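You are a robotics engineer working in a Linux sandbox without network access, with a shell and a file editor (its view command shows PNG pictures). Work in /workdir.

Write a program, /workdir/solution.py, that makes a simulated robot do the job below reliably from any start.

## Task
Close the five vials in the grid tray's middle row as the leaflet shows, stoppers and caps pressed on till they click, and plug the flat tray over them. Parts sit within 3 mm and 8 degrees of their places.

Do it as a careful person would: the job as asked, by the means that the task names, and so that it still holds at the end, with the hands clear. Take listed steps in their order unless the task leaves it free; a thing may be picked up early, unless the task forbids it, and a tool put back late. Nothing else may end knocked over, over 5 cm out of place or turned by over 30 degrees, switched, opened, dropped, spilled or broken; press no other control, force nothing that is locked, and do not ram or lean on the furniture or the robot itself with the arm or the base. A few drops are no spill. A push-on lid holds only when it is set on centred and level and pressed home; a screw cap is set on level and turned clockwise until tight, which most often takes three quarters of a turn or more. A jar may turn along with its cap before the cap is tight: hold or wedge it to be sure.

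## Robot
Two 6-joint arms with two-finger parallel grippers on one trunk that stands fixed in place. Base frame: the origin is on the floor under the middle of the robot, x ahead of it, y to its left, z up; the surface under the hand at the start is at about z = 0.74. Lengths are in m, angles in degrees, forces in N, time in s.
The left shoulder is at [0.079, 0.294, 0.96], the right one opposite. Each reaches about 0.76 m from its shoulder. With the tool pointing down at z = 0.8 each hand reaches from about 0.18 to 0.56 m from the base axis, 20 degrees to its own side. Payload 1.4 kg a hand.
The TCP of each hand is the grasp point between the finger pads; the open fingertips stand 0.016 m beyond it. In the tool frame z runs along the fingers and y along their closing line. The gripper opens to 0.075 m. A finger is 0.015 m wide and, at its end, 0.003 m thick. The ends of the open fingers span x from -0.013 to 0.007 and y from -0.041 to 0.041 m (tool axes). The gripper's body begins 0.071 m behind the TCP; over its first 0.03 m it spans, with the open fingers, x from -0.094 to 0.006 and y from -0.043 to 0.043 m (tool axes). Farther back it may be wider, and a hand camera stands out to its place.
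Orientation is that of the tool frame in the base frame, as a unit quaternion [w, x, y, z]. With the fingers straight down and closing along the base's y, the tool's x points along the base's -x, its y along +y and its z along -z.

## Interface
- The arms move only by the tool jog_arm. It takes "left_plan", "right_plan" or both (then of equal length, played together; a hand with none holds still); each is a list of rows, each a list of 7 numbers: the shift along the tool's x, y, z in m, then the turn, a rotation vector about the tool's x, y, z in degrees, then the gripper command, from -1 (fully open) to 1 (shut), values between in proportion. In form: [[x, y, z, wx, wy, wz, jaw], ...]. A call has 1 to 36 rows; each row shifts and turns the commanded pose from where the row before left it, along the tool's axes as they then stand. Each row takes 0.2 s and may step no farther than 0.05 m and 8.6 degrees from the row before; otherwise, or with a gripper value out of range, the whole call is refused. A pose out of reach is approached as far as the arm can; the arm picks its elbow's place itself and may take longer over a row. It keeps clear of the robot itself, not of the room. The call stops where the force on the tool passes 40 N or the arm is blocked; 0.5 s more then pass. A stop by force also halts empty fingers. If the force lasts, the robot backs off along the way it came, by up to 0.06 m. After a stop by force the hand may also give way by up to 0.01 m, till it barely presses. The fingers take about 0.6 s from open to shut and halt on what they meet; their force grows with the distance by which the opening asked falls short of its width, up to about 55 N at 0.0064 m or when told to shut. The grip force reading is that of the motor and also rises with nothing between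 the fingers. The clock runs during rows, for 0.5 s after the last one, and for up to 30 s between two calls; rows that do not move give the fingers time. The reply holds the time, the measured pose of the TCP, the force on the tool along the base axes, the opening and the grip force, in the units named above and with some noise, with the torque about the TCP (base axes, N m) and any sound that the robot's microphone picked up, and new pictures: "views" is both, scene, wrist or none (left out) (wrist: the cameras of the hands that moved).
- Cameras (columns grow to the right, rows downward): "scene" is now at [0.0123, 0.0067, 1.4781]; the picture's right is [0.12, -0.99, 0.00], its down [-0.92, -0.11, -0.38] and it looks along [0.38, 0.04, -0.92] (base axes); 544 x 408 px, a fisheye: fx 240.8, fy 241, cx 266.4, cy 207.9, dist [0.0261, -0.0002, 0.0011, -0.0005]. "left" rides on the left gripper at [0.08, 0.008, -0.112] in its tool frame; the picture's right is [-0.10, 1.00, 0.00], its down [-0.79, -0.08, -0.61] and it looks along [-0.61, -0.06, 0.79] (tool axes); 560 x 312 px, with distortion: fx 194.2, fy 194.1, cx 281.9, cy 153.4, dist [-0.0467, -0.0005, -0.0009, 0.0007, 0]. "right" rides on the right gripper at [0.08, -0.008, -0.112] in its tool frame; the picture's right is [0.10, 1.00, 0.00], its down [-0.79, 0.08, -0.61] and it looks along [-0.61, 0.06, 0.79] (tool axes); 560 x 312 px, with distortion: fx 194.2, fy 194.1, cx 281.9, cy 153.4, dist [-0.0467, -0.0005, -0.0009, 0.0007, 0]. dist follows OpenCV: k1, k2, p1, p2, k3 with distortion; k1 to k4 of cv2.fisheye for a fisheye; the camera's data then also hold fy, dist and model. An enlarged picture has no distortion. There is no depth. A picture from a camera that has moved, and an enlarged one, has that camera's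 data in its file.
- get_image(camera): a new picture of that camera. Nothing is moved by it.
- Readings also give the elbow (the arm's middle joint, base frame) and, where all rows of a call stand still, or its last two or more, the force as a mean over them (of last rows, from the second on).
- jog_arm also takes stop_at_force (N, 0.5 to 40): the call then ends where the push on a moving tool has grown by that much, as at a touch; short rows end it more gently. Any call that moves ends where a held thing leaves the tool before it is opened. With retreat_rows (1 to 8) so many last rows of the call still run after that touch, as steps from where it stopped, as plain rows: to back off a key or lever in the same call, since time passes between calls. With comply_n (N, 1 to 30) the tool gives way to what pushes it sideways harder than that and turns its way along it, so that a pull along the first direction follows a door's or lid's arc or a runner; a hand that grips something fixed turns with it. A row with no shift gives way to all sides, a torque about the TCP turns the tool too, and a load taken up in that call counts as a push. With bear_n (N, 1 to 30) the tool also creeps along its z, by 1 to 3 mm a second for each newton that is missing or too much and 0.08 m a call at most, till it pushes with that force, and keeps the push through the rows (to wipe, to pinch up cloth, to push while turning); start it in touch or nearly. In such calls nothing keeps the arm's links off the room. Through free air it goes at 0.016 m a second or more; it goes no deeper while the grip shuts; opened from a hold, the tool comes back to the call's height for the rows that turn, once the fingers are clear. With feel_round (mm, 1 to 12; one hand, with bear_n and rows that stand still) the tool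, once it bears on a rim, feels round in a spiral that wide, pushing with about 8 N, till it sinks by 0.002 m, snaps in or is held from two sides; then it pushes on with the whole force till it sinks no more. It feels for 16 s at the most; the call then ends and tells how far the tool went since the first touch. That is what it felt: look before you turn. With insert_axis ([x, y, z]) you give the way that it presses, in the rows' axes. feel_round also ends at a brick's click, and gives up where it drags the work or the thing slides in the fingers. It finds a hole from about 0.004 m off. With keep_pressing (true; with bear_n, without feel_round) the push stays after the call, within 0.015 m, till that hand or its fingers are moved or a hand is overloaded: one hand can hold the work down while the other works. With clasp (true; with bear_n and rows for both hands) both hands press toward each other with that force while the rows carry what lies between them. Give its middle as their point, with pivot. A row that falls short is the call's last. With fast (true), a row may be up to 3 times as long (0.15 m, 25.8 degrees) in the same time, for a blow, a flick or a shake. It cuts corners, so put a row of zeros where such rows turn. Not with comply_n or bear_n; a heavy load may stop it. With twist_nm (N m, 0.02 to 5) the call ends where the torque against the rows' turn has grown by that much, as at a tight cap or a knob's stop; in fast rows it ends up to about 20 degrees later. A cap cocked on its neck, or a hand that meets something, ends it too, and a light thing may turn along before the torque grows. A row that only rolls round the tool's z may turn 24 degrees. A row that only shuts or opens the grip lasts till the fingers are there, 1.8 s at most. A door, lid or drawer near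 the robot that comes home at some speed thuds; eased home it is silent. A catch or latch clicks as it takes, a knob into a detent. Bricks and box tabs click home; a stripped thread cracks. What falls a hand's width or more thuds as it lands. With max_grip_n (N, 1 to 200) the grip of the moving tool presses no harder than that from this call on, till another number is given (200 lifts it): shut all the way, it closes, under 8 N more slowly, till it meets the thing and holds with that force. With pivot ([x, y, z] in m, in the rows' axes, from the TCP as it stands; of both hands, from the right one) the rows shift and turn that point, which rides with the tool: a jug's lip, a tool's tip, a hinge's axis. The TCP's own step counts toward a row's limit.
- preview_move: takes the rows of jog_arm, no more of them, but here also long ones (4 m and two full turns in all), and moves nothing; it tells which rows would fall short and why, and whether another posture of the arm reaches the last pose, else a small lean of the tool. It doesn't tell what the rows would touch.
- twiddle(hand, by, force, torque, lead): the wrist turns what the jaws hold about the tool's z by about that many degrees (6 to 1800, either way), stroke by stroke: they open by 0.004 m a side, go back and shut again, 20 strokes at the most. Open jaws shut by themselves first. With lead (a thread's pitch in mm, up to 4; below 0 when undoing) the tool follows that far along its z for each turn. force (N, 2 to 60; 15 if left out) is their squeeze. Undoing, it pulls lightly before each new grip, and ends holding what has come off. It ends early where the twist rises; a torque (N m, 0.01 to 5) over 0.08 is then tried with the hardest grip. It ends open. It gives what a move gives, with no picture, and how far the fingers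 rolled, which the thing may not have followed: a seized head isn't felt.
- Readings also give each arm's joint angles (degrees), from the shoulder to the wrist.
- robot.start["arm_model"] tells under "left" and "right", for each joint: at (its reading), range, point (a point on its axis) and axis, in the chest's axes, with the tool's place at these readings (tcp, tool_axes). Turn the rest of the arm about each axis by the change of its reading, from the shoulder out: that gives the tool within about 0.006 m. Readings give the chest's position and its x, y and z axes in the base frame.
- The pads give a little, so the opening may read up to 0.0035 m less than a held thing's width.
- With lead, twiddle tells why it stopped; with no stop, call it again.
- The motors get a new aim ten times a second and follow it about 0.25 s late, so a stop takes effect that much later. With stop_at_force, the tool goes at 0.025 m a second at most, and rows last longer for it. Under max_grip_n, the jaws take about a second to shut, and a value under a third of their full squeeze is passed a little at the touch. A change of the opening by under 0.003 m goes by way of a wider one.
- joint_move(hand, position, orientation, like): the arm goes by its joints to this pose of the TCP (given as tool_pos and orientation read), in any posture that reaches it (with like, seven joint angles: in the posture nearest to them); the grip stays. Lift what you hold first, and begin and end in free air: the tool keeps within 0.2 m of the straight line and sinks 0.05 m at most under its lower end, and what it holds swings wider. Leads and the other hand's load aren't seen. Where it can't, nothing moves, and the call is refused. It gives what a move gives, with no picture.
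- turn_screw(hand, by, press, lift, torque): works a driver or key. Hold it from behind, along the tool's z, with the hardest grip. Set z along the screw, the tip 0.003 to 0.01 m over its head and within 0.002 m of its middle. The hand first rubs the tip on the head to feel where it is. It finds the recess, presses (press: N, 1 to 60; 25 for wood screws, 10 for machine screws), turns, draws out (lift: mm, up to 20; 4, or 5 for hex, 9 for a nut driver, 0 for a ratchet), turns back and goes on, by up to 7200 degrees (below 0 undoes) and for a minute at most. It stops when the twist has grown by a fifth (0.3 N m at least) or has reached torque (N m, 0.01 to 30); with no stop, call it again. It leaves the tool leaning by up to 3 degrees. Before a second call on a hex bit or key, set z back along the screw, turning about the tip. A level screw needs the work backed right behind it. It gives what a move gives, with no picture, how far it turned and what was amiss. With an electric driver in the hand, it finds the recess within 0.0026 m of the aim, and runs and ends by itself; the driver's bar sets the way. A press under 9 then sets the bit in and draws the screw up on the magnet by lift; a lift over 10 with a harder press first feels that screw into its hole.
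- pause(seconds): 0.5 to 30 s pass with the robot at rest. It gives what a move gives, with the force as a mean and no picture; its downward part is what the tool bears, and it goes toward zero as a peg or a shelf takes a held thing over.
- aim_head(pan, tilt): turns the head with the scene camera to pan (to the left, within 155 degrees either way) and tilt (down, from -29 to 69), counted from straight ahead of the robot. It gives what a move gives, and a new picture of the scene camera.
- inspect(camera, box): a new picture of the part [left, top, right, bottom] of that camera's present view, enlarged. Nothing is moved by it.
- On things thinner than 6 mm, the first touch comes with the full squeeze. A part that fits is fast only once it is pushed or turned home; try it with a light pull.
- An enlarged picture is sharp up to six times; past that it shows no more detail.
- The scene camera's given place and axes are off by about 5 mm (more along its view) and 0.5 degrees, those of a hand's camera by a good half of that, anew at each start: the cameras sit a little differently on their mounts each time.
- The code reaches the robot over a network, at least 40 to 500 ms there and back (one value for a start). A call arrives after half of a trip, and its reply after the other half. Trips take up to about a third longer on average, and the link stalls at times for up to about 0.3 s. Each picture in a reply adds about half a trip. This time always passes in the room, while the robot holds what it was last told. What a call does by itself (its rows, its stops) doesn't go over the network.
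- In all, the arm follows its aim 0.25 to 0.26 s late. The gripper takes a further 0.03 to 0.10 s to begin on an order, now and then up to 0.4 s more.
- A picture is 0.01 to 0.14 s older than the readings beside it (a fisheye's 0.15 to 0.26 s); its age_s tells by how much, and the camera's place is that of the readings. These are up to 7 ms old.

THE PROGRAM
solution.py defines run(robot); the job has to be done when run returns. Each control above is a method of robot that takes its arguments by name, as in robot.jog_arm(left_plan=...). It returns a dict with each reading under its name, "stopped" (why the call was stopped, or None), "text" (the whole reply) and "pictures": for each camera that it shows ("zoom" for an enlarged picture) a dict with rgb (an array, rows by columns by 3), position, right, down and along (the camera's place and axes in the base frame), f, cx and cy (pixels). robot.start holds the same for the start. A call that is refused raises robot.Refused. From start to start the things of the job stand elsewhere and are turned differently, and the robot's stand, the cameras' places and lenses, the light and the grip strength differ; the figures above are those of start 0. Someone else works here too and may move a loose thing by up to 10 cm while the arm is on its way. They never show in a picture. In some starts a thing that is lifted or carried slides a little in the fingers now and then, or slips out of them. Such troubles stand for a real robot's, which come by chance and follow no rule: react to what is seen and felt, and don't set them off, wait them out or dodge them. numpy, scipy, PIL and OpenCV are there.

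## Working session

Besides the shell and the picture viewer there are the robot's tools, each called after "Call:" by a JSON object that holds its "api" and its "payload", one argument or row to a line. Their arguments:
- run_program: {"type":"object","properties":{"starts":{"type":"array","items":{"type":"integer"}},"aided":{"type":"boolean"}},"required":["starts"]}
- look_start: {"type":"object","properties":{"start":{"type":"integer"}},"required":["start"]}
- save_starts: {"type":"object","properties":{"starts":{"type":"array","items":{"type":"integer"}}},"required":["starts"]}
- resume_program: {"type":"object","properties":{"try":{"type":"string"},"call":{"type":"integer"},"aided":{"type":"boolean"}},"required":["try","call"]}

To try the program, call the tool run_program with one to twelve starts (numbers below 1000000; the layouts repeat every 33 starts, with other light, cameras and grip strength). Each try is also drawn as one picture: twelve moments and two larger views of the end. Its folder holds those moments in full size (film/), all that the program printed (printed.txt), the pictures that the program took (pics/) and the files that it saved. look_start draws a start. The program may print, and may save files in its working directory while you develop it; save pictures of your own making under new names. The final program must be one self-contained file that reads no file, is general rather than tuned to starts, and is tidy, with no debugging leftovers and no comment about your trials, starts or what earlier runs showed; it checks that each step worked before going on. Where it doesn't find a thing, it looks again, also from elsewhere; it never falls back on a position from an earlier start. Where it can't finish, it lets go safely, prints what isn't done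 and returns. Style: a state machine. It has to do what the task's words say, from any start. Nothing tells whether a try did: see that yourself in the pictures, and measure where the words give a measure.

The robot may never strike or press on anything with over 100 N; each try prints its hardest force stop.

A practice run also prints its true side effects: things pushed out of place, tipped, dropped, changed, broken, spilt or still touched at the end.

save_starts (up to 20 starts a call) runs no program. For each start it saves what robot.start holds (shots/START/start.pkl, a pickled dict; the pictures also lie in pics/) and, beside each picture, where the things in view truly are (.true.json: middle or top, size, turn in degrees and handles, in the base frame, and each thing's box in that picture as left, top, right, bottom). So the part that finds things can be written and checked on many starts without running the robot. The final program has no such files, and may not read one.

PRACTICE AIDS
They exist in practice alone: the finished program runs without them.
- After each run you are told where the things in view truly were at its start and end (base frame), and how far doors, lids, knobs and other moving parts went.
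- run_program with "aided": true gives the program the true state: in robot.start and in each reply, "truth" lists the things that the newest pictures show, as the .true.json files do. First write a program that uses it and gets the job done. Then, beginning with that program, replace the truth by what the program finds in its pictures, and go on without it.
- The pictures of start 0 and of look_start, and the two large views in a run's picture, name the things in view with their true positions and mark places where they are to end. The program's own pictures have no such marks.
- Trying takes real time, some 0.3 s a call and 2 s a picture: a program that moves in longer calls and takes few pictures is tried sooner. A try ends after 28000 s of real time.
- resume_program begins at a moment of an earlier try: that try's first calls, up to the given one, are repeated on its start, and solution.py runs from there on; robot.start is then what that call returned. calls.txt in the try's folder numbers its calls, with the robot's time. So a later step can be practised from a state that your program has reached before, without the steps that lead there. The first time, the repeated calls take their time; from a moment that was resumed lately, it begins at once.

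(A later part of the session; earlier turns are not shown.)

```bash
cd /workdir && cat src/60_job.py
```

```text
# ---------------------------------------------------------------- the job, as a state machine

State = Enum("State", "SURVEY CALIBRATE CHOOSE SEARCH PICK HAND_OVER SET_DOWN CARRY ALIGN INSERT PRESS CHECK "
                      "RECOVER FINISH DONE")


class Job:
    """Each state is the method of its name, which returns the next state. A Trouble leads to RECOVER."""
    PATIENCE = 8
    # Where to try again, in mm, along the camera's line of sight and across it.
    TRIAL_OFFSETS = ((0, 0), (0, 0), (-1.1, 0), (1.1, 0), (0, 1.2), (0, -1.2), (-2.2, 0), (2.2, 0))

    def __init__(self, robot):
        self.robot, self.head, self.random = robot, Head(robot), np.random.default_rng(1)
        self.arms = [Arm(robot, side) for side in ("left", "right")]
        self.stacks, self.covered = np.zeros(5, int), False
        self.scene, self.plan = None, NO_PLAN
        self.held = None              # the part's pose in the tool's frame
        self.tray = None              # the grid tray's pose, as last seen
        self.home = None              # the part's final pose in the grid tray's frame
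        self.unchecked = False        # a part has been brought to its seat, and not yet looked at there
        self.attempts = self.troubles = self.regrips = 0

    def step(self, state):
        return getattr(self, state.name.lower())()

    def run(self, state=State.SURVEY):
        while state is not State.DONE:
            try:
                state = self.step(state)
            except Exception as trouble:
                print(f"{state.name.lower()}: {trouble}")
                self.troubles += 1
                state = State.RECOVER if self.troubles <= self.PATIENCE + 3 else State.FINISH

    @property
    def kind(self):
        return (*SMALL_PARTS, COVERS)[self.stacks.min()]

    @property
    def arm(self):
        return self.plan.arm

    @property
    def things(self):
        return self.scene.things if self.scene else [Thing(TRUNK, Pose())]

    @property
    def planner(self):
        seats = [2] if self.kind is COVERS else np.flatnonzero(self.stacks == self.stacks.min())
        return Planner(self.scene, self.kind, seats, self.arms, self.troubles, self.regrips)

    @property
    def onward(self):
        """The state that takes the held part where the plan has it go."""
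        return {ON_TABLE: State.SET_DOWN, IN_THE_AIR: State.HAND_OVER}.get(self.plan.place, State.CARRY)

    @property
    def true_grip(self):
        return self.plan.grip._replace(poses=self.held.inverse)

    @property
    def load(self):
        return placed(self.held, self.kind.shape.balls)

    @property
    def seat(self):
        return self.tray @ self.home

    @property
    def trial_offset(self):
        sight = spun(Z, bearing(self.seat.p - self.arm.pose(self.arm.mount.p)))
        return sight(np.r_[self.TRIAL_OFFSETS[self.attempts], 0] * MM)

    def tool_over_seat(self, height):
        """The tool's pose that has the held part's foot at that height over the tray."""
        return self.seat @ self.held.inverse + Z * (height - self.kind.home)

    def around(self, arm):
        """All that may be in that arm's way."""
        return self.things + [other.body(other.pose, other.opening, self.load if self.holds(other) else NO_LOAD)
                              for other in self.arms if other is not arm]

    def holds(self, arm):
        return self.held is not None and arm is self.arm

    def adopt(self, plan):
        self.plan, self.tray = plan, self.scene.tray
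        self.home = self.tray.inverse @ plan.target
        self.attempts, self.unchecked, plan.arm.snapped = 0, False, False

    def go_for(self, part):
        """Plans anew for a part that a hand's camera has made out."""
        part += Z * max(0, TABLE - part(self.kind.shape.points)[:, 2].min())
        self.scene.replace(self.kind.shape, part)
        self.adopt(self.planner.fetch([part]))
        self.park([arm for arm in self.arms if arm is not self.arm])
        return State.PICK

    def park(self, arms=None):
        for arm in arms or sorted(self.arms, key=self.holds):
            if self.holds(arm):
                self.bring(parking_pose(arm, self.things, self.load))
            elif norm(arm.pose.p - arm.park.p) > 0.04:
                travel(arm, arm.park, self.around(arm))

    def bring(self, tool):
        travel(self.arm, tool, self.things, self.load)
        self.check_grip()

    def check_grip(self):
        if self.arm.opening < 2 * MM:
            self.held = None
            raise Trouble(f"the {self.kind.name} has slipped out of the fingers")

    def sight_load(self):
        """Finds the part in the fingers. The cover is too large for the hand's camera; the head's picture is given back."""
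        arm = self.arm
        self.check_grip()
        if self.kind in SMALL_PARTS:
            self.held = sight_held(arm, self.kind, self.held)
            return None
        view = self.head.look_at(arm.pose(self.held(COVER.centre)), 0.18)
        arm.hide_in(view)
        self.held = sight_held_cover(view, arm.pose, self.plan.grip.poses.inverse)
        view.hide(COVER, arm.pose @ self.held)
        return view

    def tray_from_hand(self):
        """The grid tray's pose; a camera that is hardly above it is not asked."""
        low = self.arm.pose(self.arm.mount.p)[2] < self.tray.p[2] + 20 * MM
        return self.tray if low else sight_tray(self.arm.look(), self.tray)

    def sight_work(self):
        view = self.sight_load()
        self.tray = follow_tray(view, self.tray) if view else self.tray_from_hand()

    def release(self):
        self.scene.things.append(Thing(self.kind.shape, self.arm.pose @ self.held))
        self.held = None
        let_go(self.arm, self.kind, self.plan.grip)

    def survey(self):
        self.park()
        self.scene = Scene(self.head.overview((0, 10, -10)[self.troubles % 3]), self.stacks)
        if self.kind is COVERS:
            self.head.register(self.scene.tray)
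        return State.CHOOSE if all(arm.calibrated for arm in self.arms) else State.CALIBRATE

    def choose(self):
        if self.held is not None:
            self.adopt(self.planner.put_away(self.arm, self.true_grip, self.troubles < 4))
            return self.onward
        if self.troubles > self.PATIENCE:
            return State.FINISH
        if not self.scene.loose(self.kind) or self.troubles == self.PATIENCE // 2:
            return State.SEARCH
        self.adopt(self.planner.fetch(self.scene.loose(self.kind)))
        return State.PICK

    def search(self):
        """Looks for the next part with the hands' cameras, place by place."""
        for place in self.scene.hiding_places(self.kind):
            arm, other = sorted(self.arms, key=lambda each: norm(each.base - place))
            self.park([other])
            arm.asked_opening = FULLY_OPEN
            tools = arm.model.tool(lookouts(arm, place + circle(8) * 50 * MM, self.things, 45 * MM, self.random)[:6])
            if len(tools):
                travel(arm, tools[unit(tools(arm.mount.p) - place)[:, 2].argmax()], self.things, rest=4)
                part = look_for(arm, self.kind, place, self.scene)
                if part is not None:
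                    return self.go_for(part)
        raise Trouble(f"the hands' cameras find no {self.kind.name}")

    def calibrate(self):
        """Looks at the grid tray from postures that differ widely, and fits the arm's model to what is seen."""
        arm, tray = next(arm for arm in self.arms if not arm.calibrated), self.scene.tray
        arm.asked_opening = FULLY_OPEN
        arm.sightings, visited, mounted = [], [], False
        while len(arm.sightings) < 7 and len(visited) < 12:
            margin = 55 * MM if len(arm.sightings) < 3 else 35 * MM
            options = lookouts(arm, tray(HOLES), self.things, margin, self.random)
            novelty = norm(options[:, None] - visited).min(1) if visited else -norm(options - options.mean(0))
            visited.append(options[novelty.argmax()])
            travel(arm, arm.model.tool(visited[-1]), self.things, margin=margin, rest=5)
            mounted = mounted or arm.find_mount()
            match = find_tray(arm.look(), tray.p, 0.05, [0.05] * 3 + [0.1] * 3)
            if mounted and match:
                arm.learn(tray, match.pose)
        self.survey()
        if len(arm.sightings) < 5 or norm(self.scene.tray(SOCKETS) - tray(SOCKETS)).max() > 3 * MM:
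            raise Trouble(f"the {arm.side} hand has too few views of the grid tray where it now is")
        arm.calibrated = True
        return State.CHOOSE if arm is self.arms[-1] else State.CALIBRATE

    def pick(self):
        if self.regrips > 2 * self.PATIENCE:
            return State.FINISH
        part = approach(self.kind, self.plan, self.things)
        others = self.scene.without(self.plan.part.p)
        if not is_alike(part, self.plan.part):
            self.scene.things, self.regrips = others, self.regrips + 1
            return self.go_for(part)
        self.held, self.scene.things = grasp(self.kind, self.plan, part), others
        self.arm.nudge(Z * 20 * MM, rest=0)
        return self.onward

    def hand_over(self):
        """Holds the cover out, and lets go of it once the other hand has it."""
        giver, grip = self.arm, self.plan.grip
        self.bring(self.plan.target @ self.held.inverse)
        with suppress(Trouble):
            self.sight_load()
        giver.settle(self.plan.target @ self.held.inverse, 5 * MM, turn_within=2 * DEG)
        plan = self.planner.take_over(giver, self.true_grip)
        self.held = grasp(self.kind, plan, approach(self.kind, plan, self.around(plan.arm)))
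        self.adopt(plan)
        let_go(giver, self.kind, grip)
        travel(giver, giver.park, self.around(giver))
        self.regrips += 1
        return self.onward

    def carry(self):
        self.bring(self.tool_over_seat(HOVER))
        self.sight_work()
        if norm(self.seat.p - self.plan.target.p) > 15 * MM:
            raise Trouble("the grid tray has been moved")
        self.unchecked = True
        return State.ALIGN

    def align(self):
        arm, kind = self.arm, self.kind
        arm.slide(self.tool_over_seat(kind.entry + 9 * MM), rest=3)
        self.sight_work()
        if self.attempts == len(self.TRIAL_OFFSETS):
            raise Trouble(f"the {kind.name} does not go home")
        if norm(self.held.inverse.step_to(self.plan.grip.poses)[3:]) > 14 * DEG or not is_held(arm, self.plan.grip):
            raise Trouble(f"the {kind.name} has turned in the fingers")
        above = self.tool_over_seat(kind.entry + 6 * MM) + self.trial_offset
        arm.settle(above, np.array([0.8, 0.8, 2.5]) * MM, self.held.p, 7, min(1.2 * DEG, 1.2 * MM / kind.shape.size))
        self.sight_work()
        return State.INSERT

    def insert(self):
        """Sets the part in lightly. Only a cap that is seen to be on is then pressed while it is held."""
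        arm, kind = self.arm, self.kind
        goal = self.tool_over_seat(kind.home) + self.trial_offset
        lower(arm, goal, self.held.p, kind.entry - kind.home + MM, LIGHT_PUSH + 0.6 * self.attempts)
        if kind is COVERS:
            work_in(arm, goal, self.held.p)
        self.sight_work()
        part = self.seat.inverse @ arm.pose @ self.held
        inside = part(kind.feet)[:, 2].max() < kind.leeway and part.tilt < 7 * DEG
        if inside and kind is CAPS:
            lower(arm, arm.pose, self.held.p, np.inf, 14)
        if not (arm.snapped or inside and kind is not CAPS):
            arm.relax()
            self.attempts += 1
            return State.ALIGN
        self.attempts = 0
        self.release()
        return State.PRESS if kind.clicks and not arm.snapped else State.CHECK

    def press(self):
        """Presses on the part's middle with the fingertips."""
        arm, kind = self.arm, self.kind
        arm.asked_opening = 4 * MM
        tip, top = FINGER_TIP * Z + finger_flare(0) * X, Z * kind.shape.height
        travel(arm, pressing_pose(arm, tip, self.seat(top + 20 * MM * Z), self.things), self.things, rest=3)
        if kind is not COVERS:
            self.tray = self.tray_from_hand()
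        touching = arm.pose + (self.seat(top) - arm.pose(tip))
        arm.slide(touching + 10 * MM * Z)
        arm.settle(touching + 10 * MM * Z, np.array([1, 1, 3]) * MM, tip)
        self.attempts += 1
        lower(arm, touching, tip, 5 * MM, 6 + 4 * self.attempts)
        arm.relax()
        arm.nudge(10 * MM * Z, rest=0)
        arm.asked_opening = 40 * MM
        arm.nudge(20 * MM * Z, rest=2)
        return State.CHECK

    def distance_from_home(self):
        """How far the part that was let go lies from its place, or None if it is not to be seen there."""
        if self.kind is COVERS:
            self.park()
            view = self.head.look_over(self.tray)
            try:
                cover = sight_cover(view, self.seat, self.seat.p, Z, [2 * MM, 0.03, 2 * MM, 0.1, 0.01, 0.1])
            except Trouble:
                return None
            view.hide(COVER, cover)
            self.tray = follow_tray(view, self.tray)
            return norm(cover(SOCKETS + SLAB.centre) - self.seat(SOCKETS + SLAB.centre)).max()
        for step in np.array([[0, 0, 0], [0, 0, 25], [-15, 0, 20]]) * MM:
            self.arm.nudge(step)
            self.tray = self.tray_from_hand()
            miss = sight_seated(self.arm, self.kind, self.seat)
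            if miss is not None:
                return miss
        return None

    def check(self):
        """Counts the part once it has clicked or is seen to be home; what is seen to be off is pressed again first."""
        snapped, miss = self.arm.snapped, self.distance_from_home()
        home = miss is not None and miss < 3 * MM
        if miss is not None and not (home and snapped >= self.kind.clicks) and self.attempts < 3:
            return State.PRESS
        self.unchecked = False
        if not (snapped or home):
            raise Trouble(f"the {self.kind.name} is not in its seat")
        if self.kind is COVERS:
            self.covered = True
            return State.FINISH
        self.stacks[self.plan.place] += 1
        self.troubles = self.regrips = 0
        return State.SURVEY

    def set_down(self):
        arm = self.arm
        self.bring(self.plan.target @ self.held.inverse + 40 * MM * Z)
        with suppress(Trouble):
            self.sight_load()
        self.bring(self.plan.target @ self.held.inverse + 20 * MM * Z)
        points = self.held(self.kind.shape.points)
        touching = arm.pose + Z * (TABLE - arm.pose(points)[:, 2].min())
        arm.settle(touching + 12 * MM * Z, 3 * MM)
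        lower(arm, touching, np.zeros(3), 5 * MM, LIGHT_PUSH)
        part = arm.pose @ self.held
        self.release()
        self.regrips += 1
        return State.SURVEY if self.kind is COVERS or is_alike(part, Pose()) else self.go_for(part)

    def recover(self):
        """Takes the load off the hand and lifts it out of whatever it is in."""
        arm = self.arm
        if arm and arm.pose.p[2] < TABLE + 0.12:
            arm.relax()
            arm.nudge(30 * MM * Z)
        self.attempts = 0
        return State.CHECK if self.unchecked and self.held is None else State.SURVEY

    def finish(self):
        """Leaves the hands empty and clear, and tells what is not done."""
        with suppress(Exception):
            while self.held is not None and self.regrips < 3 * self.PATIENCE:
                self.step(self.choose())
        with suppress(Exception):
            self.park()
        missing = [f"the {kind.name} of place {seat + 1}"
                   for seat, count in enumerate(self.stacks) for kind in SMALL_PARTS[count:]]
        print("The job is done." if self.covered else "Not fitted: " + ", ".join(missing + ["the cover"]))
        return State.DONE


def run(robot):
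    Job(robot).run()
```

```bash
cd /workdir && cat src/40_planning.py
```

```text
# ---------------------------------------------------------------- routes and grips

ROOMY = 60 * MM
GRAZE = 3 * MM
HOVER = 55 * MM


def clearance(balls, things, most=ROOMY):
    """The least gap, up to `most`, between each set of balls and the things."""
    centres, radii = balls[..., :3], balls[..., 3]
    low, high = (centres - radii[..., None]).min(1) - most, (centres + radii[..., None]).max(1) + most
    gaps = np.full(len(balls), most)
    for shape, pose in things:
        corners = pose(shape.points)
        near = ((low < corners.max(0)) & (high > corners.min(0))).all(1)
        gaps[near] = np.minimum(gaps[near], (shape.distance(pose.inverse(centres[near])) - radii[near]).min(1))
    return gaps


def headroom(balls):
    return (balls[..., 2] - balls[..., 3]).min(1) - TABLE


def raised(arm, angles, level):
    """The angles that have the tool at least at that level, and no nearer the arm's base than need be."""
    tool = arm.model.tool(angles)
    pulls = np.outer(np.r_[0:0.2:0.015, 0:-0.1:-0.02], unit((arm.base - tool.p) * [1, 1, 0]))
    options = arm.model.solve(tool + pulls + Z * max(level - tool.p[2], 0))
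    return next(iter(options[slack(options) >= min(slack(angles) - 1e-3, 0)]), angles)


def find_route(arm, goal, things, hand, margin):
    """The lowest way to `goal` that keeps `margin` from all things but near its ends, else the one that is least tight."""
    ends, routes = (arm.angles, arm.angles_for(goal)), []
    levels = TABLE + np.array([0, 0.09, 0.12, 0.15, 0.19, 0.25, 0.33])
    for lift, level, inward in itertools.product((0, 0.3, 0.6), levels, (0, 0.25)):
        first, last = (raised(arm, end, level) for end in ends)
        middles = np.linspace(first, last, 5)[1:4] if lift else np.array([first + last]) / 2
        middles = (middles + [0, -inward - lift, inward, 0, 0, 0]).clip(LOWEST_ANGLES, HIGHEST_ANGLES)
        corners = np.array([ends[0], first, *(raised(arm, middle, level) for middle in middles), last, ends[1]])
        angles = np.concatenate([np.linspace(a, b, 2 + int(abs(b - a).max() / DEG)) for a, b in zip(corners, corners[1:])])
        balls = arm.model.balls(angles, hand)
        way = np.r_[0, np.cumsum(norm(np.diff(balls[..., :3], axis=0)).max(1))]
        gaps = np.minimum(clearance(balls, things), headroom(balls))
        wanted = np.minimum(margin, np.minimum(gaps[0] + 0.2 * way, gaps[-1] + 0.2 * (way[-1] - way)))
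        routes.append(((wanted - gaps).max(), angles, way, gaps))
        if routes[-1][0] < 2 * MM:
            break
    _, angles, way, gaps = min(routes, key=lambda route: route[0])
    if gaps.min() < min(0, gaps[0], gaps[-1]) - 2 * MM:
        raise Trouble(f"there is no free way for the {arm.side} arm")
    paces = np.clip(0.55 * minimum_filter1d(gaps, 7), 7 * MM, 30 * MM)
    rows = np.r_[0, np.cumsum(np.diff(way) / paces[1:])]
    marks = np.linspace(0, rows[-1], 2 + int(rows[-1]))[1:]
    return [(each, 45 * MM) for each in np.stack([np.interp(marks, rows, joint) for joint in angles.T], 1)]


def travel(arm, goal, things, load=NO_LOAD, margin=22 * MM, rest=2):
    hand = np.r_[hand_balls(max(arm.opening, arm.asked_opening)), load]
    arm.follow(find_route(arm, goal, things, hand, margin), rest)


def parking_pose(arm, things, load):
    """The pose nearest the arm's own place, out of the head's sight, in which its load touches nothing."""
    out, roll = combinations([0, 0.05, 0.1], both_ways(90 * DEG, 15 * DEG))
    tools = arm.park @ spun(Z, roll) + np.outer(out, unit(arm.park.p - arm.base))
    return tools[clearance(placed(tools, load), things).argmax()]


def lookouts(arm, points, things, margin, random):
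    """Joint angles, of many kinds, at which the hand is in free air and its camera has most of the points in sight."""
    count, middle = 4000, points.mean(0)
    heading, pitch, roll = random.uniform([-50, 0, -75], [50, 70, 75], (count, 3)).T * DEG
    tools = leaning(bearing(middle - arm.base) + heading, pitch) @ spun(Z, roll)
    tools += middle - (tools @ arm.mount @ Pose(random.uniform([-0.08, -0.09, 0.16], [0.08, 0.02, 0.3], (count, 3)))).p
    angles = arm.model.solve(tools)
    tools, angles = tools[slack(angles) > 5 * DEG], angles[slack(angles) > 5 * DEG]
    view = View(arm.lens, arm.mount)
    for slab in finger_slabs(FULLY_OPEN, MM):
        view.mask(slab)
    balls = arm.model.balls(angles, hand_balls(FULLY_OPEN))
    return angles[(view.shows(view.project(tools.inverse(points))).mean(1) > 0.8)
                  & (unit(tools(arm.mount.p) - middle)[:, 2] > 0.45)
                  & (np.minimum(clearance(balls, things), headroom(balls)) >= margin)]


def awkwardness(arm, tools, targets, opening, things):
    """Grows as the joints near their ends, as the hand nears the things, and where these hide the targets from
    its camera; infinite where a pose cannot be taken."""
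    costs, hand = np.full(len(tools), np.inf), hand_balls(opening)
    angles = arm.model.solve(tools)
    able = np.flatnonzero(slack(angles) > 0)
    balls = arm.model.balls(angles[able], hand)
    able, balls = able[headroom(balls) > 0], balls[headroom(balls) > 0]
    gaps = np.minimum(clearance(balls, things, 25 * MM), headroom(balls[:, np.flatnonzero(hand[:, 2] < -30 * MM)]))
    able, gaps = able[gaps > -GRAZE], gaps[gaps > -GRAZE]
    sight = np.linspace(tools[able](arm.mount.p), targets[able], 20, axis=1)[:, 2:-2]
    costs[able] = (6 * np.exp(-gaps / (5 * MM)) + 12 * (gaps < 0) + 3 * np.exp(-slack(angles[able]) / (8 * DEG))
                   + 8 * (clearance(np.insert(sight, 3, 4 * MM, axis=2), things, MM) < 0))
    return costs


def pressing_pose(arm, tip, target, things):
    """An easy pose, not far from the present one, that has the tip of the closed fingers at the target."""
    tools = leaning(*combinations(np.arange(-120, 121, 5) * DEG, np.arange(10, 51, 2.5) * DEG)) @ Pose(-tip) + target
    costs = awkwardness(arm, tools, tools.p, 0, things) + 6 * norm(arm.pose.step_to(tools)[:, 3:])
    costs[slack(arm.model.solve(tools + Z * -30 * MM)) < 0] = np.inf
    if not np.isfinite(costs.min()):
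        raise Trouble(f"the {arm.side} arm cannot press there")
    return tools[costs.argmin()]


# A pose of a part, and where that is. For each arm and grip: the cost, and the best of the part's like poses.
Stop = namedtuple("Stop", "place costs parts")
# Who takes the part, from where and how; then where it goes: to a seat, given by its number, or to one of two others.
Plan = namedtuple("Plan", "cost arm part grip target place")
ON_TABLE, IN_THE_AIR = "table", "air"
NO_PLAN = Plan(np.inf, None, None, None, None, None)


class Planner:
    """Chooses arm and grip for parts of one kind; where no single grip will do, by way of the table or the other hand."""
    EASY = 7.0

    def __init__(self, scene, kind, seats, arms, troubles, regrips):
        self.scene, self.kind, self.seats, self.arms, self.grips = scene, kind, seats, arms, kind.grips
        self.random = np.random.default_rng(troubles + 100 * (regrips // 3))
        self.noise, self.regrip_cost = 0.5 * troubles, 3.0 + regrips

    def stop(self, pose, things, place=ON_TABLE, allowed=True):
        grips, parts = self.grips, pose @ self.kind.turns
        tools = parts[None] @ grips.poses[:, None]
        tips, way_out = tools(FINGER_TIP * Z), self.kind.way_out(tools, grips.exits[:, None])
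        costs = np.where(allowed, self.noise * self.random.random((len(self.arms), len(grips.poses), len(parts))), np.inf)
        lifted = tools + Z * {ON_TABLE: 40 * MM, IN_THE_AIR: 0}.get(place, HOVER - self.kind.home)
        for arm, own in zip(self.arms, costs):
            own[slack(arm.model.solve(lifted)) < -2 * DEG] = np.inf
            for each, width in itertools.product((tools, tools + way_out), np.unique(grips.widths)):
                some = np.isfinite(own) & (grips.widths == width)[:, None]
                own[some] += awkwardness(arm, each[some], tips[some], width + FINGER_PLAY, things) / 2
        return Stop(place, costs.min(2), parts[costs.argmin(2)])

    def seat_stops(self):
        poses = self.scene.tray @ Pose(HOLES + Z * self.kind.home)
        return [self.stop(poses[seat], self.scene.without(poses.p[seat]), seat) for seat in self.seats]

    def offer(self, arm, part, grip, things):
        """The stop at which the other arm takes the part from this one."""
        body = arm.body(part @ grip.poses, grip.widths + FINGER_PLAY)
        return self.stop(part, things + [body], IN_THE_AIR, [[[each is not arm]] for each in self.arms])

    def leg(self, take, give, onward=0.0):
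        """The best plan in which one arm keeps one grip."""
        costs = take.costs + self.grips.costs + give.costs + onward
        best = arm, grip = np.unravel_index(costs.argmin(), costs.shape)
        return Plan(costs[best], self.arms[arm], take.parts[best], self.grips.only(grip), give.parts[best], give.place)

    def free_places(self, things, tilts):
        """Random poses in which the part could lie on the table; for the cover, also poses on its stand."""
        count, chart, rests = 3000, self.scene.map, Pose.stack([self.kind.resting(tilt) for tilt in tilts])
        poses = spun(Z, self.random.uniform(0, 2 * np.pi, count)) @ rests[self.random.integers(len(rests), size=count)]
        poses += self.random.uniform([0.25, -0.4, TABLE], [0.62, 0.4, TABLE], (count, 3))
        balls = placed(poses, self.kind.shape.balls)
        on_table = chart.value(cv2.erode(chart.top, np.ones((61, 61))), balls[..., :3] * [1, 1, 0] + Z * TABLE).all(1)
        stands = [pose @ COVER_ON_STAND for shape, pose in things if shape is STAND and self.kind is COVERS]
        return [*poses[on_table][clearance(balls[on_table], things, 20 * MM) >= 20 * MM][:60],
                *(pose @ Pose(X * self.random.uniform(-15, 15) * MM) for pose in stands)]

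    def hand_overs(self, take, onward, things):
        """Plans that hold the cover out for the other hand, in random poses between the arms."""
        for *middle, yaw, roll in self.random.uniform([0.33, -0.1, 0.88, 0, 0], [0.5, 0.1, 0.98, 7, 7], (60, 5)):
            pose = spun(Z, yaw) @ spun(X, roll) @ Pose(-SLAB.centre) + middle
            plan = self.leg(take, self.stop(pose, things, IN_THE_AIR, np.isfinite(take.costs)[..., None]))
            if np.isfinite(plan.cost) and clearance(placed(pose[None], COVER.balls), things) > 40 * MM:
                offer = self.offer(plan.arm, plan.target, plan.grip, things)
                yield plan._replace(cost=plan.cost + self.regrip_cost + (offer.costs + self.grips.costs + onward).min())

    def first_leg(self, plan, take, give, things):
        """The given plan or, if that is awkward and they are better, the first of several legs."""
        stops = []
        for patience in range(5):
            if plan.cost < self.EASY + 2.5 * patience:
                break
            tilts = self.kind.rests if patience > 1 and np.isinf(plan.cost) else self.kind.rests[:-1]
            stops += [self.stop(pose, things) for pose in self.free_places(things, tilts)]
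            costs, onward = np.reshape([stop.costs for stop in stops], (-1, *give.costs.shape)), give.costs
            for _ in range(3):
                values = (costs + self.grips.costs + onward).min((1, 2), initial=100) + self.regrip_cost
                onward = np.minimum(onward, (costs + values[:, None, None]).min(0, initial=np.inf))
            others = self.hand_overs(take, onward, things) if self.kind is COVERS else ()
            plan = min([plan, *map(partial(self.leg, take), stops, values), *others], key=lambda each: each.cost)
        if not np.isfinite(plan.cost):
            raise Trouble(f"no way is found to move the {self.kind.name}")
        return plan

    def fetch(self, parts):
        """The next move, given the loose parts' poses."""
        takes, gives = [self.stop(pose, self.scene.without(pose.p)) for pose in parts], self.seat_stops()
        plans = [[self.leg(take, give) for give in gives] for take in takes]
        costs = np.array([[plan.cost for plan in row] for row in plans]).clip(0, 2 * self.EASY)
        costs += [[min(take.costs.min(), 20) / 100] for take in takes]
        part, seat = min(zip(*linear_sum_assignment(costs)), key=costs.__getitem__)
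        return self.first_leg(plans[part][seat], takes[part], gives[seat], self.scene.without(parts[part].p))

    def take_over(self, arm, grip):
        """The other arm's move with the part that this one holds out."""
        take, give = self.offer(arm, arm.pose @ grip.poses.inverse, grip, self.scene.things), self.seat_stops()[0]
        return self.first_leg(self.leg(take, give), take, give, self.scene.things)

    def put_away(self, arm, grip, may_keep):
        """The way to a new grip on the part that the arm holds or, if that is very awkward, to a seat in the old one."""
        self.grips += grip.only(None)
        give = self.seat_stops()[0]
        take = Stop(None, np.full(give.costs.shape, np.inf), give.parts)
        take.costs[self.arms.index(arm), -1] = 0
        return self.first_leg(self.leg(take, give, 12 if may_keep else np.inf), take, give, self.scene.things)
```

```bash
cd /workdir && cat src/50_handling.py
```

```text
# ---------------------------------------------------------------- close work

FINE = 0.5 * MM
LIGHT_PUSH = 3.0


def sight_tray(view, guess):
    spread = [0.03, 0.03, 0.02, 0.03, 0.03, 0.1]
    image, guesses = whiteness(view.rgb), guess + np.outer(both_ways(9 * MM, 3 * MM), Z)
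    start = seek(view, image, tray_outline, guesses, disc(np.eye(3), 15 * MM, 2 * MM), 2 * MM, 0.03)[0]
    match = match_edges(view, image, tray_outline, start, spread, (3 * MM, 1.5 * MM, 0, 0), 0.08)
    if match.share < 0.7:
        match = best_of([match, find_tray(view, guess.p, 0.15, spread) or match])
    if match.share < 0.45:
        raise Trouble("the grid tray is not where it was seen")
    return match.pose


def close_view(arm, kind, pose, radius):
    return arm.look_at(pose(kind.shape.centre), 0.9 * kind.shape.size + radius + MM)


def seek_part(view, kind, guesses, radius, above=-np.inf, pace=FINE):
    """The guesses, the likeliest first, each moved by `radius` at most; only what is `above` that height counts."""
    return seek(view, kind.feature(view.rgb), partial(kind.outline, above=above), guesses,
                disc(view.pose.R, radius, pace), pace, kind.contrast)


def fit_part(view, image, kind, guesses, spread, axes=np.eye(3), above=-np.inf):
    return best_of(match_edges(view, image, partial(kind.outline, above=above), guess, spread,
                               (1.4 * FINE, FINE, 0.6 * FINE), kind.contrast, axes, centre=kind.shape.centre)
                   for guess in guesses)


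def fit_resting(view, kind, guess, radius):
    """The best match of a small part that rests in the way of the guess, within `radius` of it."""
    guesses = seek_part(view, kind, guess + np.outer(both_ways(12 * MM, 3 * MM), unit(guess.p - view.pose.p)), radius)
    return fit_part(view, kind.feature(view.rgb), kind, guesses,
                    [0.02, 0.02, 0.012, 0.01, 0.01, 1e-4 + np.sin(guess.tilt) ** 4])


def fit_any_rest(view, kind, guess, radius):
    """The same for a part that may have fallen over; it is taken to rest otherwise only if that fits clearly better."""
    match, others = fit_resting(view, kind, guess, radius), []
    for tilt in kind.rests:
        poses = kind.turns @ spun(X, tilt * DEG) @ Pose(-kind.shape.centre) + guess(kind.shape.centre)
        if tilt % 180 == 0:
            others.append(fit_resting(view, kind, poses[0], radius))
        elif match.share < 0.8:
            others += [fit_resting(view, kind, pose, 4 * MM) for pose in seek_part(view, kind, poses, radius, pace=MM)]
    other = best_of(each for each in others if not is_alike(each.pose, guess))
    return other if other.merit > 1.08 * match.merit else match


def is_alike(pose, other):
    return pose.axis @ other.axis > np.cos(20 * DEG)


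def sight_resting(arm, kind, guess, radius, fit=fit_resting):
    if kind is COVERS:
        return sight_cover(arm.look(), guess, arm.pose.p, Z, [2 * MM, 3 * MM, 3 * MM, 0.04, 0.02, 0.02])
    match = fit(close_view(arm, kind, guess, radius), kind, guess, radius)
    if match.share < 0.5:
        raise Trouble(f"the {kind.name} is not where it was seen")
    return match.pose


def look_for(arm, kind, place, scene):
    """The pose of a loose part that the hand's camera finds round the place, or None."""
    chart = TableMap([arm.look()], place, 0.12 + kind.shape.size)
    chart.top = scene.map.value(scene.map.top, chart.grid)
    for thing in scene.things:
        if thing.shape in (LEAFLET, COVER, CLOSED_VIAL) or thing.shape is TRAY and kind in (VIALS, COVERS):
            chart.hide(*thing, 5)
    if kind is COVERS:
        return chart.find_cover(scene.white)
    for spot in chart.spots(kind, 3):
        on_tray = TRAY.distance(scene.tray.inverse(chart.on_level(spot, TRAY_TOP + 7 * MM))) < 10 * MM
        guess = Pose(chart.on_level(spot, (TRAY_TOP if on_tray else TABLE) + 9 * MM) - kind.shape.centre)
        match = fit_any_rest(close_view(arm, kind, guess, 18 * MM), kind, guess, 18 * MM)
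        if match.share > (0.6 if kind is VIALS else 0.78):
            return match.pose
    return None


def sight_held(arm, kind, held):
    """The part's pose in the tool's frame; it turns most easily about the pads' closing line."""
    view = close_view(arm, kind, arm.pose @ held, 5 * MM)
    middle = view.tool @ Pose(held(kind.shape.centre))
    along = unit(middle.p - view.pose.p)
    across = unit(np.cross(along, view.tool.R[:, 0]))
    guesses = middle @ spun(Y, both_ways(24 * DEG, 2 * DEG)) @ middle.inverse @ view.tool @ held
    match = fit_part(view, colours(view.rgb), kind, [guesses[0], seek_part(view, kind, guesses, 5 * MM)[0]],
                     [0.01, 0.002, 0.0015, 0.005, 0.05, 0.005], np.c_[np.cross(across, along), across, along])
    return view.tool.inverse @ match.pose if match.share > 0.45 else held


def sight_seated(arm, kind, seat):
    """How far the part is from home, or None if it is not to be seen there."""
    view = close_view(arm, kind, seat, 6 * MM)
    above = (kind.entry - kind.home if kind in (VIALS, STOPPERS) else 0) - MM
    match = fit_part(view, kind.feature(view.rgb), kind, seek_part(view, kind, seat[None], 6 * MM, above),
                     [0.003, 0.003, 0.015, 0.05, 0.05, 1e-4], above=above)
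    return norm(match.pose(kind.shape.centre) - seat(kind.shape.centre)) if match.share > 0.4 else None


def sight_cover(view, guess, near, free_axis, spread):
    """The cover's pose. The spread holds at the point `near`, for its length, for `free_axis` and square to both."""
    image, pivot = colours(view.rgb), Pose(guess(COVER.nearest(guess.inverse(near))))
    third = unit(np.cross(guess.R @ [1, 0, 0.01], free_axis))
    angle, roll = combinations(both_ways(min(3 * spread[4], 24 * DEG), DEG), both_ways(3 * spread[3], 4 * DEG))
    rolled = guess @ Pose(SLAB.centre) @ spun(X, roll) @ Pose(-SLAB.centre)
    starts = seek(view, image, hollow_cover_outline, pivot @ spun(free_axis, angle) @ pivot.inverse @ rolled,
                  disc(view.pose.R, 18 * MM, 1.5 * MM), 1.5 * MM, COVERS.contrast)
    match = best_of(match_edges(view, image, hollow_cover_outline, guess, spread, (3 * MM, 1.5 * MM, 0, 0), COVERS.contrast,
                                np.c_[np.cross(free_axis, third), free_axis, third], start, guess.inverse(pivot.p))
                    for start in [guess] + starts[:12])
    if match.share < 0.5:
        raise Trouble("the cover is not where it should be")
    return match.pose


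def sight_held_cover(view, tool, held):
    """The cover's pose in the tool's frame; it turns most easily about the pads' closing line."""
    return tool.inverse @ sight_cover(view, tool @ held, tool.p, tool.R[:, 1], [4 * MM, 1.2 * MM, 4 * MM, 0.14, 0.3, 0.008])


def follow_tray(view, tray):
    """The grid tray's place on the table, from the little of it that the picture may show."""
    view.hide(CLOSED_ROW, tray)
    if view.shows(drawn(view, tray_outline, tray)[1]).sum() < 30:
        return tray
    match = match_edges(view, whiteness(view.rgb), tray_outline, tray, TableMap.ON_TABLE / 5, (4 * MM, 2 * MM, 0), 0.08)
    if match.share < 0.4:
        raise Trouble("the grid tray has been moved")
    return match.pose


def is_held(arm, grip):
    return -5 * MM < arm.opening - grip.widths < 3 * MM


def approach(kind, plan, things):
    """Brings the open fingers near a part; gives the part's pose as the hand's camera sees it from there."""
    tool = plan.part @ plan.grip.poses
    plan.arm.asked_opening = plan.grip.widths + FINGER_PLAY
    travel(plan.arm, tool + kind.way_out(tool, plan.grip.exits), things, rest=4)
    return sight_resting(plan.arm, kind, plan.part, 14 * MM, fit_any_rest)


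def grasp(kind, plan, part):
    """Closes the fingers on the part, guided by the hand's camera; gives the part's pose in the tool's frame."""
    arm, grip, pads = plan.arm, plan.grip.poses, Z * 10 * MM
    way_out = kind.way_out(part @ grip, plan.grip.exits)
    try:
        arm.settle(part @ grip + 0.8 * way_out, (1.5 + 2.5 * abs(unit(way_out))) * MM, pads, 4)
        arm.slide(part @ grip + 0.15 * way_out, rest=2)
        if kind in SMALL_PARTS:
            part = sight_resting(arm, kind, part, 4 * MM)
        arm.settle(part @ grip, kind.precision, pads, 10)
        arm.grip(0, kind.squeeze)
        if not is_held(arm, plan.grip):
            raise Trouble(f"the fingers have not closed on the {kind.name}")
    except Trouble:
        let_go(arm, kind, plan.grip)
        raise
    held = arm.pose.inverse @ part
    return held + Y * -held(grip(pads))[1]


def let_go(arm, kind, grip):
    arm.asked_opening = max(arm.opening + 8 * MM, grip.widths + FINGER_PLAY - 4 * MM * (kind in SMALL_PARTS))
    arm.relax(rest=3)
    arm.nudge(kind.way_out(arm.pose, grip.exits))


def lower(arm, goal, point, touch, push):
    """Lowers a point of the tool toward its place at `goal` till it presses with `push`, or till there is a click.

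    More than `touch` above that place it should be in free air, so the force that is read there is the joints' friction.
    A level hand gives way at the wrist, and is steered back. A stretched arm skids, a millimetre or so for each newton.
    """
    friction, steering = 2.0, 0.3 * Z if goal.axis[2] < -0.3 else 0.4
    for _ in range(45):
        miss = goal(point) - arm.pose(point)
        free = -miss[2] > touch
        if free:
            friction = np.clip(arm.force[2], friction, 4)
        load = max(arm.force[2] - friction, norm(miss[:2]) / MM * (miss[2] > -MM))
        if arm.snapped or load > push + 3 * free or miss[2] > 12 * MM:
            return
        step = arm.give(point, -Z) if load > LIGHT_PUSH else np.r_[-2 * MM * Z, 0, 0, 0]
        arm.nudge(step + arm.step_at(point, 0.5 * miss * [1, 1, 0], steering * arm.pose.step_to(goal)[3:]), rest=0)


def work_in(arm, goal, point):
    """Stirs pins that rest in their funnels till they sink."""
    for _ in range(3):
        if (arm.pose(point) - goal(point))[2] > 2 * MM:
            arm.drive([(arm.aim + shift, 6 * MM) for shift in (*circle(8) * 4 * MM, 0 * X)])
            lower(arm, goal + (arm.pose(point) - goal(point)) * [1, 1, 0], point, np.inf, LIGHT_PUSH + 1)
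```

```bash
cd /workdir && cat src/30_arm.py; cat src/25_kinds.py
```

```text
# ---------------------------------------------------------------- arms

SHOULDER, UPPER_ARM, FOREARM, WRIST = 0.02 * X, 0.264 * Z, 0.245 * X + 0.06 * Z, 0.074 * X
LINKS = ((Z, SHOULDER), (Y, UPPER_ARM), (Y, FOREARM), (Y, WRIST), (Z, 0 * X), (X, 0 * X))
FLANGE = spun(Y, np.pi / 2) @ Pose([0.044, 0, 0.1663])
LOWEST_ANGLES = np.array([-135, -12, -60, -83, -72, -112]) * DEG
HIGHEST_ANGLES = np.array([135, 110, 62, 83, 72, 112]) * DEG
STIFFNESS = np.array([80, 100, 100, 10, 10, 10])
NO_LOAD = np.zeros((0, 4))


def link_frames(angles):
    """The frames at the ends of an arm's links, from its base."""
    steps = (spun(axis, angle) @ Pose(link) for (axis, link), angle in zip(LINKS, np.moveaxis(angles, -1, 0)))
    return list(itertools.accumulate(steps, Pose.__matmul__))


def joint_angles(tool):
    """The angles, elbow up, for a tool pose given from the arm's base; out of reach the arm comes out straight."""
    wrist = tool @ FLANGE.inverse
    swing = bearing(wrist.p)
    wrist = spun(Z, -swing) @ wrist
    R = wrist.R
    pitch, roll = np.arctan2(-R[..., 2, 0], R[..., 0, 0]), np.arctan2(-R[..., 1, 2], R[..., 1, 1])
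    span = wrist.p - SHOULDER - spun(Y, pitch)(WRIST)
    upper, fore = norm(UPPER_ARM), norm(FOREARM)
    bend = np.arccos(np.clip((norm(span) ** 2 - upper ** 2 - fore ** 2) / (2 * upper * fore), -1, 1))
    shoulder = np.arctan2(span[..., 0], span[..., 2]) - np.arctan2(fore * np.sin(bend), upper + fore * np.cos(bend))
    elbow = bend - np.arctan2(FOREARM[0], FOREARM[2])
    return np.stack([swing, shoulder, elbow, pitch - shoulder - elbow, np.arcsin(R[..., 1, 0].clip(-1, 1)), roll], -1)


def slack(angles):
    """How far the joints are from the nearest end of their ranges."""
    return np.minimum(angles - LOWEST_ANGLES, HIGHEST_ANGLES - angles).min(-1)


def rows_between(start, goal, jaw, pace):
    shift, spin = goal.p - start.p, turn_of(start.R.T @ goal.R)
    count = int(np.ceil(max(1, norm(shift) / pace, norm(spin) / min(8 * DEG, 5 * pace))))
    return [[*map(float, shift @ start.R @ turn(spin * i / count) / count), *map(float, spin / count / DEG), jaw]
            for i in range(count)]


class Kinematics:
    """Where the tool truly is at the angles that the motors read.

    The errors are: the joints' zeros, their sag, a shift and turn at the tool, and those of the head camera's frame.
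    """
    SPREAD = np.r_[np.array([1.2, 1.5, 1.5, 3, 2, 3, 0.6, 0.6, 0.6, 0.4, 0.5]) * DEG,
                   [0.7 * MM] * 3, [0.3 * DEG] * 3, 8 * MM, 8 * MM, 2 * MM, 0.4 * DEG]
    USUAL_SAG = np.array([0.4, 0.3, 0.6, 0.9, 0.5]) * DEG

    def __init__(self, base, errors=0 * SPREAD):
        self.errors = errors
        self.base = spun(Z, errors[20]) @ Pose(base) + errors[17:20]
        self.tip = Pose().stepped(errors[11:17])

    def bend(self, angles):
        _, upper, elbow, wrist, yaw, _ = np.moveaxis(angles, -1, 0)
        fore, pitch = np.cos(upper + elbow - 0.24), upper + elbow + wrist
        k = self.errors[6:11] + self.USUAL_SAG
        return self.errors[:6] + np.stack([0 * yaw, k[0] * np.sin(upper) + k[1] * fore, k[2] * fore,
                                           k[3] * np.cos(pitch) * np.cos(yaw), -k[4] * np.sin(pitch) * np.sin(yaw),
                                           0 * yaw], -1)

    def tool(self, angles):
        return self.base @ link_frames(angles + self.bend(angles))[-1] @ FLANGE @ self.tip

    def solve(self, tool):
        bent = joint_angles(self.base.inverse @ tool @ self.tip.inverse)
        return bent - self.bend(bent - self.bend(bent))

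    def balls(self, angles, hand):
        """The balls of a hand, and some for the forearm, at each row of angles."""
        _, elbow, wrist, _, _, last = link_frames(angles + self.bend(angles))
        forearm = self.base(np.linspace(wrist.p, elbow.p, 6, axis=1)[:, :3])
        return np.concatenate([placed(self.base @ last @ FLANGE @ self.tip, hand),
                               np.insert(forearm, 3, 42 * MM, axis=2)], 1)


class Arm:
    """One arm, moved in true poses: a model fitted to its camera's pictures corrects the readings."""

    def __init__(self, robot, side):
        self.robot, self.side = robot, side
        joints = np.array(robot.start["arm_model"][side]["point"]) + robot.start["chest position"]
        self.base = np.r_[joints[0, :2], joints[1, 2]]
        self.model = Kinematics(self.base)
        self.sightings, self.calibrated, self.snapped = [], False, False
        self.take(robot.start)
        self.aim, self.asked_opening = self.read, self.opening
        self.lens = robot.start["pictures"][side]
        self.given_mount = self.mount = self.read.inverse @ View(self.lens).pose
        outward = np.sign(self.base[1])
        self.park = leaning(65 * DEG * outward, 10 * DEG) + self.base + [0.1, 0.25 * outward, 0.04]

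    def take(self, reply):
        w, x, y, z = reply[self.side + "_orientation"]
        self.read = Pose(reply[self.side + "_tool_pos"], Rotation.from_quat([x, y, z, w]).as_matrix())
        self.opening = reply[self.side + "_gripper_width"]
        self.force = np.array(reply.get(self.side + "_mean force", reply[self.side + "_ft_force"]))
        for sound in re.findall("snap|click|pop", str(reply.get("heard"))):
            self.snapped = sound != "pop"
        self.reply = reply

    @property
    def angles(self):
        return joint_angles(self.read + -self.base)

    @property
    def pose(self):
        return self.model.tool(self.angles)

    def reading(self, angles):
        return link_frames(angles)[-1] @ FLANGE + self.base

    def angles_for(self, tool):
        angles = self.model.solve(tool)
        if slack(angles) < -5 * DEG:
            raise Trouble(f"the {self.side} arm cannot reach that far")
        return angles

    def learn(self, landmark, seen):
        """Refits the model, given where a landmark is and where it now seems to be."""
        self.sightings.append((self.angles, self.pose.inverse @ seen))
        angles, from_tool = zip(*self.sightings)
        angles, from_tool = np.array(angles), Pose.stack(from_tool)
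        weight = np.r_[[1 / MM] * 3, [4 / DEG] * 3]

        def misses(errors):
            return ((Kinematics(self.base, errors).tool(angles) @ from_tool).step_to(landmark) * weight).ravel()

        errors = self.model.errors
        for scale in (5.0, 1.2):
            errors = robust_fit(misses, errors, Kinematics.SPREAD * scale, scale)
        if norm(misses(errors).reshape(-1, 6)[:, :3]).max() > 10 or norm(errors[17:19]) > 30 * MM:
            raise Trouble(f"the {self.side} hand's views of the grid tray do not agree")
        self.model = Kinematics(self.base, errors)

    def drive(self, legs, rest=0, **options):
        """Takes the commanded pose through pairs of an aim and a pace, and then stands still for `rest` rows."""
        jaw, rows = float(np.clip(1 - 2 * self.asked_opening / FULLY_OPEN, -1, 1)), []
        for aim, pace in legs:
            rows += rows_between(self.aim, aim, jaw, pace)
            self.aim = aim
        rows += [[0, 0, 0, 0, 0, 0, jaw]] * rest
        for first in range(0, len(rows), 36):
            self.take(self.robot.jog_arm(**{self.side + "_plan": rows[first:first + 36]}, **options))
            if self.reply["stopped"] or "out of reach" in self.reply["text"]:
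                self.aim = self.read
                raise Trouble(f"the {self.side} arm stopped short ({self.reply['stopped'] or 'out of reach'})")

    def follow(self, route, rest=0):
        """Moves through free air along pairs of joint angles and a pace."""
        self.drive([(self.reading(angles), pace) for angles, pace in route], rest)
        self.aim = self.aim.stepped(0.3 * self.aim.step_to(self.read))

    def nudge(self, step, pace=6 * MM, rest=1):
        """Adds a shift, or a shift and a turn, to the commanded pose."""
        self.drive([(self.aim.stepped(np.r_[step, np.zeros(6 - len(step))]), pace)], rest)

    def step_at(self, point, shift, spin):
        """The step of the tool that shifts a point of it, and turns it about that point."""
        return np.r_[shift - np.cross(spin, self.pose.R @ point), spin]

    def slide(self, goal, pace=8 * MM, rest=1):
        """Moves straight to a pose near by."""
        self.nudge(self.read.step_to(self.reading(self.angles_for(goal))), pace, rest)

    def settle(self, goal, within, point=np.zeros(3), tries=6, turn_within=1.2 * DEG):
        """Corrects for the joints' friction till a point of the tool is where it would be at `goal`."""
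        for _ in range(tries):
            miss, spin = goal(point) - self.pose(point), self.pose.step_to(goal)[3:]
            if norm(miss / within) < 1 and norm(spin) < turn_within:
                return
            self.nudge(self.step_at(point, 0.7 * miss, 0.5 * spin))

    def give(self, point, force):
        """The step of the commanded pose by which the soft joints press a point of the tool with that force."""
        moved = self.reading(self.angles + 1e-5 * np.eye(6))
        torques = (moved(point) - self.read(point)) @ force / 1e-5
        return torques / STIFFNESS @ self.read.step_to(moved) / 1e-5

    def relax(self, rest=0):
        self.drive([(self.read, 12 * MM)], rest)

    def grip(self, opening, force=200):
        self.asked_opening = min(opening, FULLY_OPEN)
        self.drive([], 3, max_grip_n=force)

    def body(self, tool, opening, load=NO_LOAD):
        """The hand, its load and the forearm, as a thing in the other arm's way."""
        balls = self.model.balls(self.model.solve(tool[None]), np.r_[hand_balls(opening) + [0, 0, 0, 6 * MM], load])
        return Thing(Cloud(balls[0]), Pose())

    def hide_in(self, view):
        for *centre, radius in self.model.balls(self.angles[None], hand_balls(self.opening))[0]:
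            view.mask(centre + circle(12) @ view.pose.R.T * (radius + 10 * MM))

    def as_view(self, picture):
        view = View(picture)
        self.read = view.pose @ self.given_mount.inverse
        view.tool = self.pose
        view.pose = view.tool @ self.mount
        for slab in finger_slabs(self.opening, 0.8 * MM):
            view.mask(view.tool(slab))
        return view

    def look(self):
        return self.as_view(self.robot.get_image(camera=self.side)["pictures"][self.side])

    def enlarge(self, point, radius):
        box = View(self.lens, self.pose @ self.mount).box_around(point, radius)
        return self.robot.inspect(camera=self.side, box=box)["pictures"]["zoom"]

    def look_at(self, point, radius):
        return self.as_view(self.enlarge(point, radius))

    def find_mount(self):
        """Finds where the camera sits from a picture of the open fingertips."""
        view = View(self.enlarge(self.pose(Z * 8 * MM), 32 * MM), self.given_mount)
        match = best_of(match_edges(view, darkness(view.rgb), fingertips_outline, Pose(shift * MM * X),
                                    [0.02] * 3 + [0.5 * DEG] * 3, (6 * MM, 3 * MM, MM, 0, 0), 0.12) for shift in (0, 4, -4))
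        if match.share > 0.6:
            self.mount = match.pose.inverse @ self.given_mount
        return match.share > 0.6


# ---------------------------------------------------------------- the parts and their grips

Thing = namedtuple("Thing", "shape pose")


class Grips(namedtuple("Grips", "poses widths costs exits")):
    """Arrays: the tool's poses in the part's frame, the widths between the pads, how unwelcome each grip is,
    and the shifts, in the tool's frame, that take the open fingers off the part."""

    @staticmethod
    def of(poses, width, costs, way_off=0 * X):
        return Grips(poses, np.full(len(poses), width), np.zeros(len(poses)) + costs, way_off @ poses.R)

    def only(self, index):
        return Grips(*(each[index] for each in self))

    def __add__(self, other):
        return Grips(Pose.stack([self.poses, other.poses]), *joined([self[1:], other[1:]]))


def pinching(heading, pitch, depth):
    """Leaning poses of the tool whose pads reach `depth` below the origin."""
    pitches, index = np.unique(np.clip(wrap(pitch, np.pi), -30 * DEG, 50 * DEG), return_inverse=True)
    return leaning(heading, pitch) @ Pose(-np.array([pad_point(each, depth) for each in pitches])[index])


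def round_grips(width, height, depth):
    """Grips across a round part, at every slant to its axis; at some 25 degrees the camera shows it best."""
    slants = np.r_[-180:180:5, 42.5, 47.5] * DEG
    costs = np.minimum(((slants - 25 * DEG) / np.where(slants > 25 * DEG, 35 * DEG, 20 * DEG)) ** 2, 2)
    return Grips.of(pinching(0, slants, depth * MM) + Z * height * MM, width * MM, costs)


def cover_grips():
    """Grips on the rim, as one holds a plate, and across the cover, from either face."""
    along, depth, angle, roll = combinations(np.arange(-99, 100, 11) * MM, np.array([11, 15]) * MM,
                                             np.arange(20, 161, 10) * DEG, [-np.pi / 2, np.pi / 2])
    tips = np.c_[along, depth - 27 * MM, np.full(len(along), SLAB.centre[2])]
    grips = Grips.of(leaning(angle, np.pi / 2) @ spun(Z, roll) @ Pose([-MM, 0, -FINGER_TIP]) + tips, 16.5 * MM,
                     1.5 + (along / (70 * MM)) ** 2 + 0.5 * (depth < 13 * MM), -35 * MM * Y)
    along, pitch = combinations(np.arange(-75, 76, 15) * MM, np.arange(-30, 61, 5) * DEG)
    for face, depth in ((Pose(), 10 * MM), (spun(X, np.pi), 5 * MM)):
        grips += Grips.of(face @ pinching(0, pitch, depth) + (SLAB.centre + np.outer(along, X)), 54 * MM,
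                          (along / (40 * MM)) ** 2, face(35 * MM * Z))
    grips = grips.only(grips.poses.inverse(COVER.points)[..., 2].min(1) > -0.13)
    for width in np.unique(grips.widths):
        hand, some = hand_balls(width + FINGER_PLAY), grips.widths == width
        gaps = COVER.distance(grips.poses[some](hand[:, :3])) - hand[:, 3]
        grips.costs[some] += np.where(gaps.min(1) > 0, 3 * np.exp(-gaps[:, hand[:, 2] < -0.07].min(1) / (5 * MM)), np.inf)
    return grips.only(np.isfinite(grips.costs))


@dataclass(eq=False)
class Kind:
    """What the program knows of one kind of part. Heights are those of its foot over the tray's top."""
    name: str
    shape: Shape
    grips: Grips
    feature: object           # gives the picture values that fall across its outline
    contrast: float           # by at least this much
    entry: float              # the height at which it first meets its seat
    home: float               # the height at which it is home
    leeway: float             # how far short of home it is surely in its seat
    rests: tuple              # the tilts, in degrees, at which it rests; it is put down at the last only in need
    details: tuple = ()       # shapes whose outlines show within its own
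    hollows: tuple = ()       # and the darker ones that do so from below
    clicks: bool = False
    feet: tuple = ((0, 0, 0),)
    symmetry: int = 36
    squeeze: float = 30
    precision: float = 0.9 * MM

    @property
    def turns(self):
        return spun(Z, np.arange(self.symmetry) * 2 * np.pi / self.symmetry)

    def outline(self, eye, above=-np.inf):
        hollows = [shape.outline(eye) for shape in self.hollows if eye[2] < 0]
        points, normals = joined([shape.outline(eye) for shape in (self.shape, *self.details)]
                                 + [(points, -normals) for points, normals in hollows])
        return points[points[:, 2] > above], normals[points[:, 2] > above]

    def resting(self, tilt):
        """The part's pose on a surface at the origin, its middle over it."""
        pose = spun(X, tilt * DEG) @ Pose(-self.shape.centre)
        return pose + Z * -pose(self.shape.points)[:, 2].min()

    def way_out(self, tools, exits):
        """The shift that takes open fingers clear of the part: straight up, where the grip has no exit of its own."""
        return (tools.R @ exits[..., None])[..., 0] + Z * (4 * MM if exits.any() else self.shape.height / 2 + 18 * MM)


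VIALS = Kind("vial", VIAL, round_grips(24.8, 28.5, 7), colours, 0.03,
             entry=0, home=-16 * MM, leeway=5 * MM, rests=(0, 92), details=(VIAL_LIP, POWDER))
STOPPERS = Kind("stopper", STOPPER, round_grips(19, 11, 5), darkness, 0.05,
                entry=32 * MM, home=23 * MM, leeway=6.5 * MM, rests=(0, 69, 180), clicks=True)
CAPS = Kind("cap", CAP, round_grips(25.7, 9, 5.5), blueness, 0.06,
            entry=36 * MM, home=25.7 * MM, leeway=2.5 * MM, rests=(0, 90, 180), hollows=(CAP_MOUTH,), clicks=True)
COVERS = Kind("cover", COVER, cover_grips(), colours, 0.05,
              entry=0, home=-PIN_LENGTH, leeway=4.5 * MM, rests=(64, 90, 180, 0), feet=tuple(SOCKETS),
              symmetry=2, squeeze=200, precision=1.5 * MM)
SMALL_PARTS = (VIALS, STOPPERS, CAPS)
```

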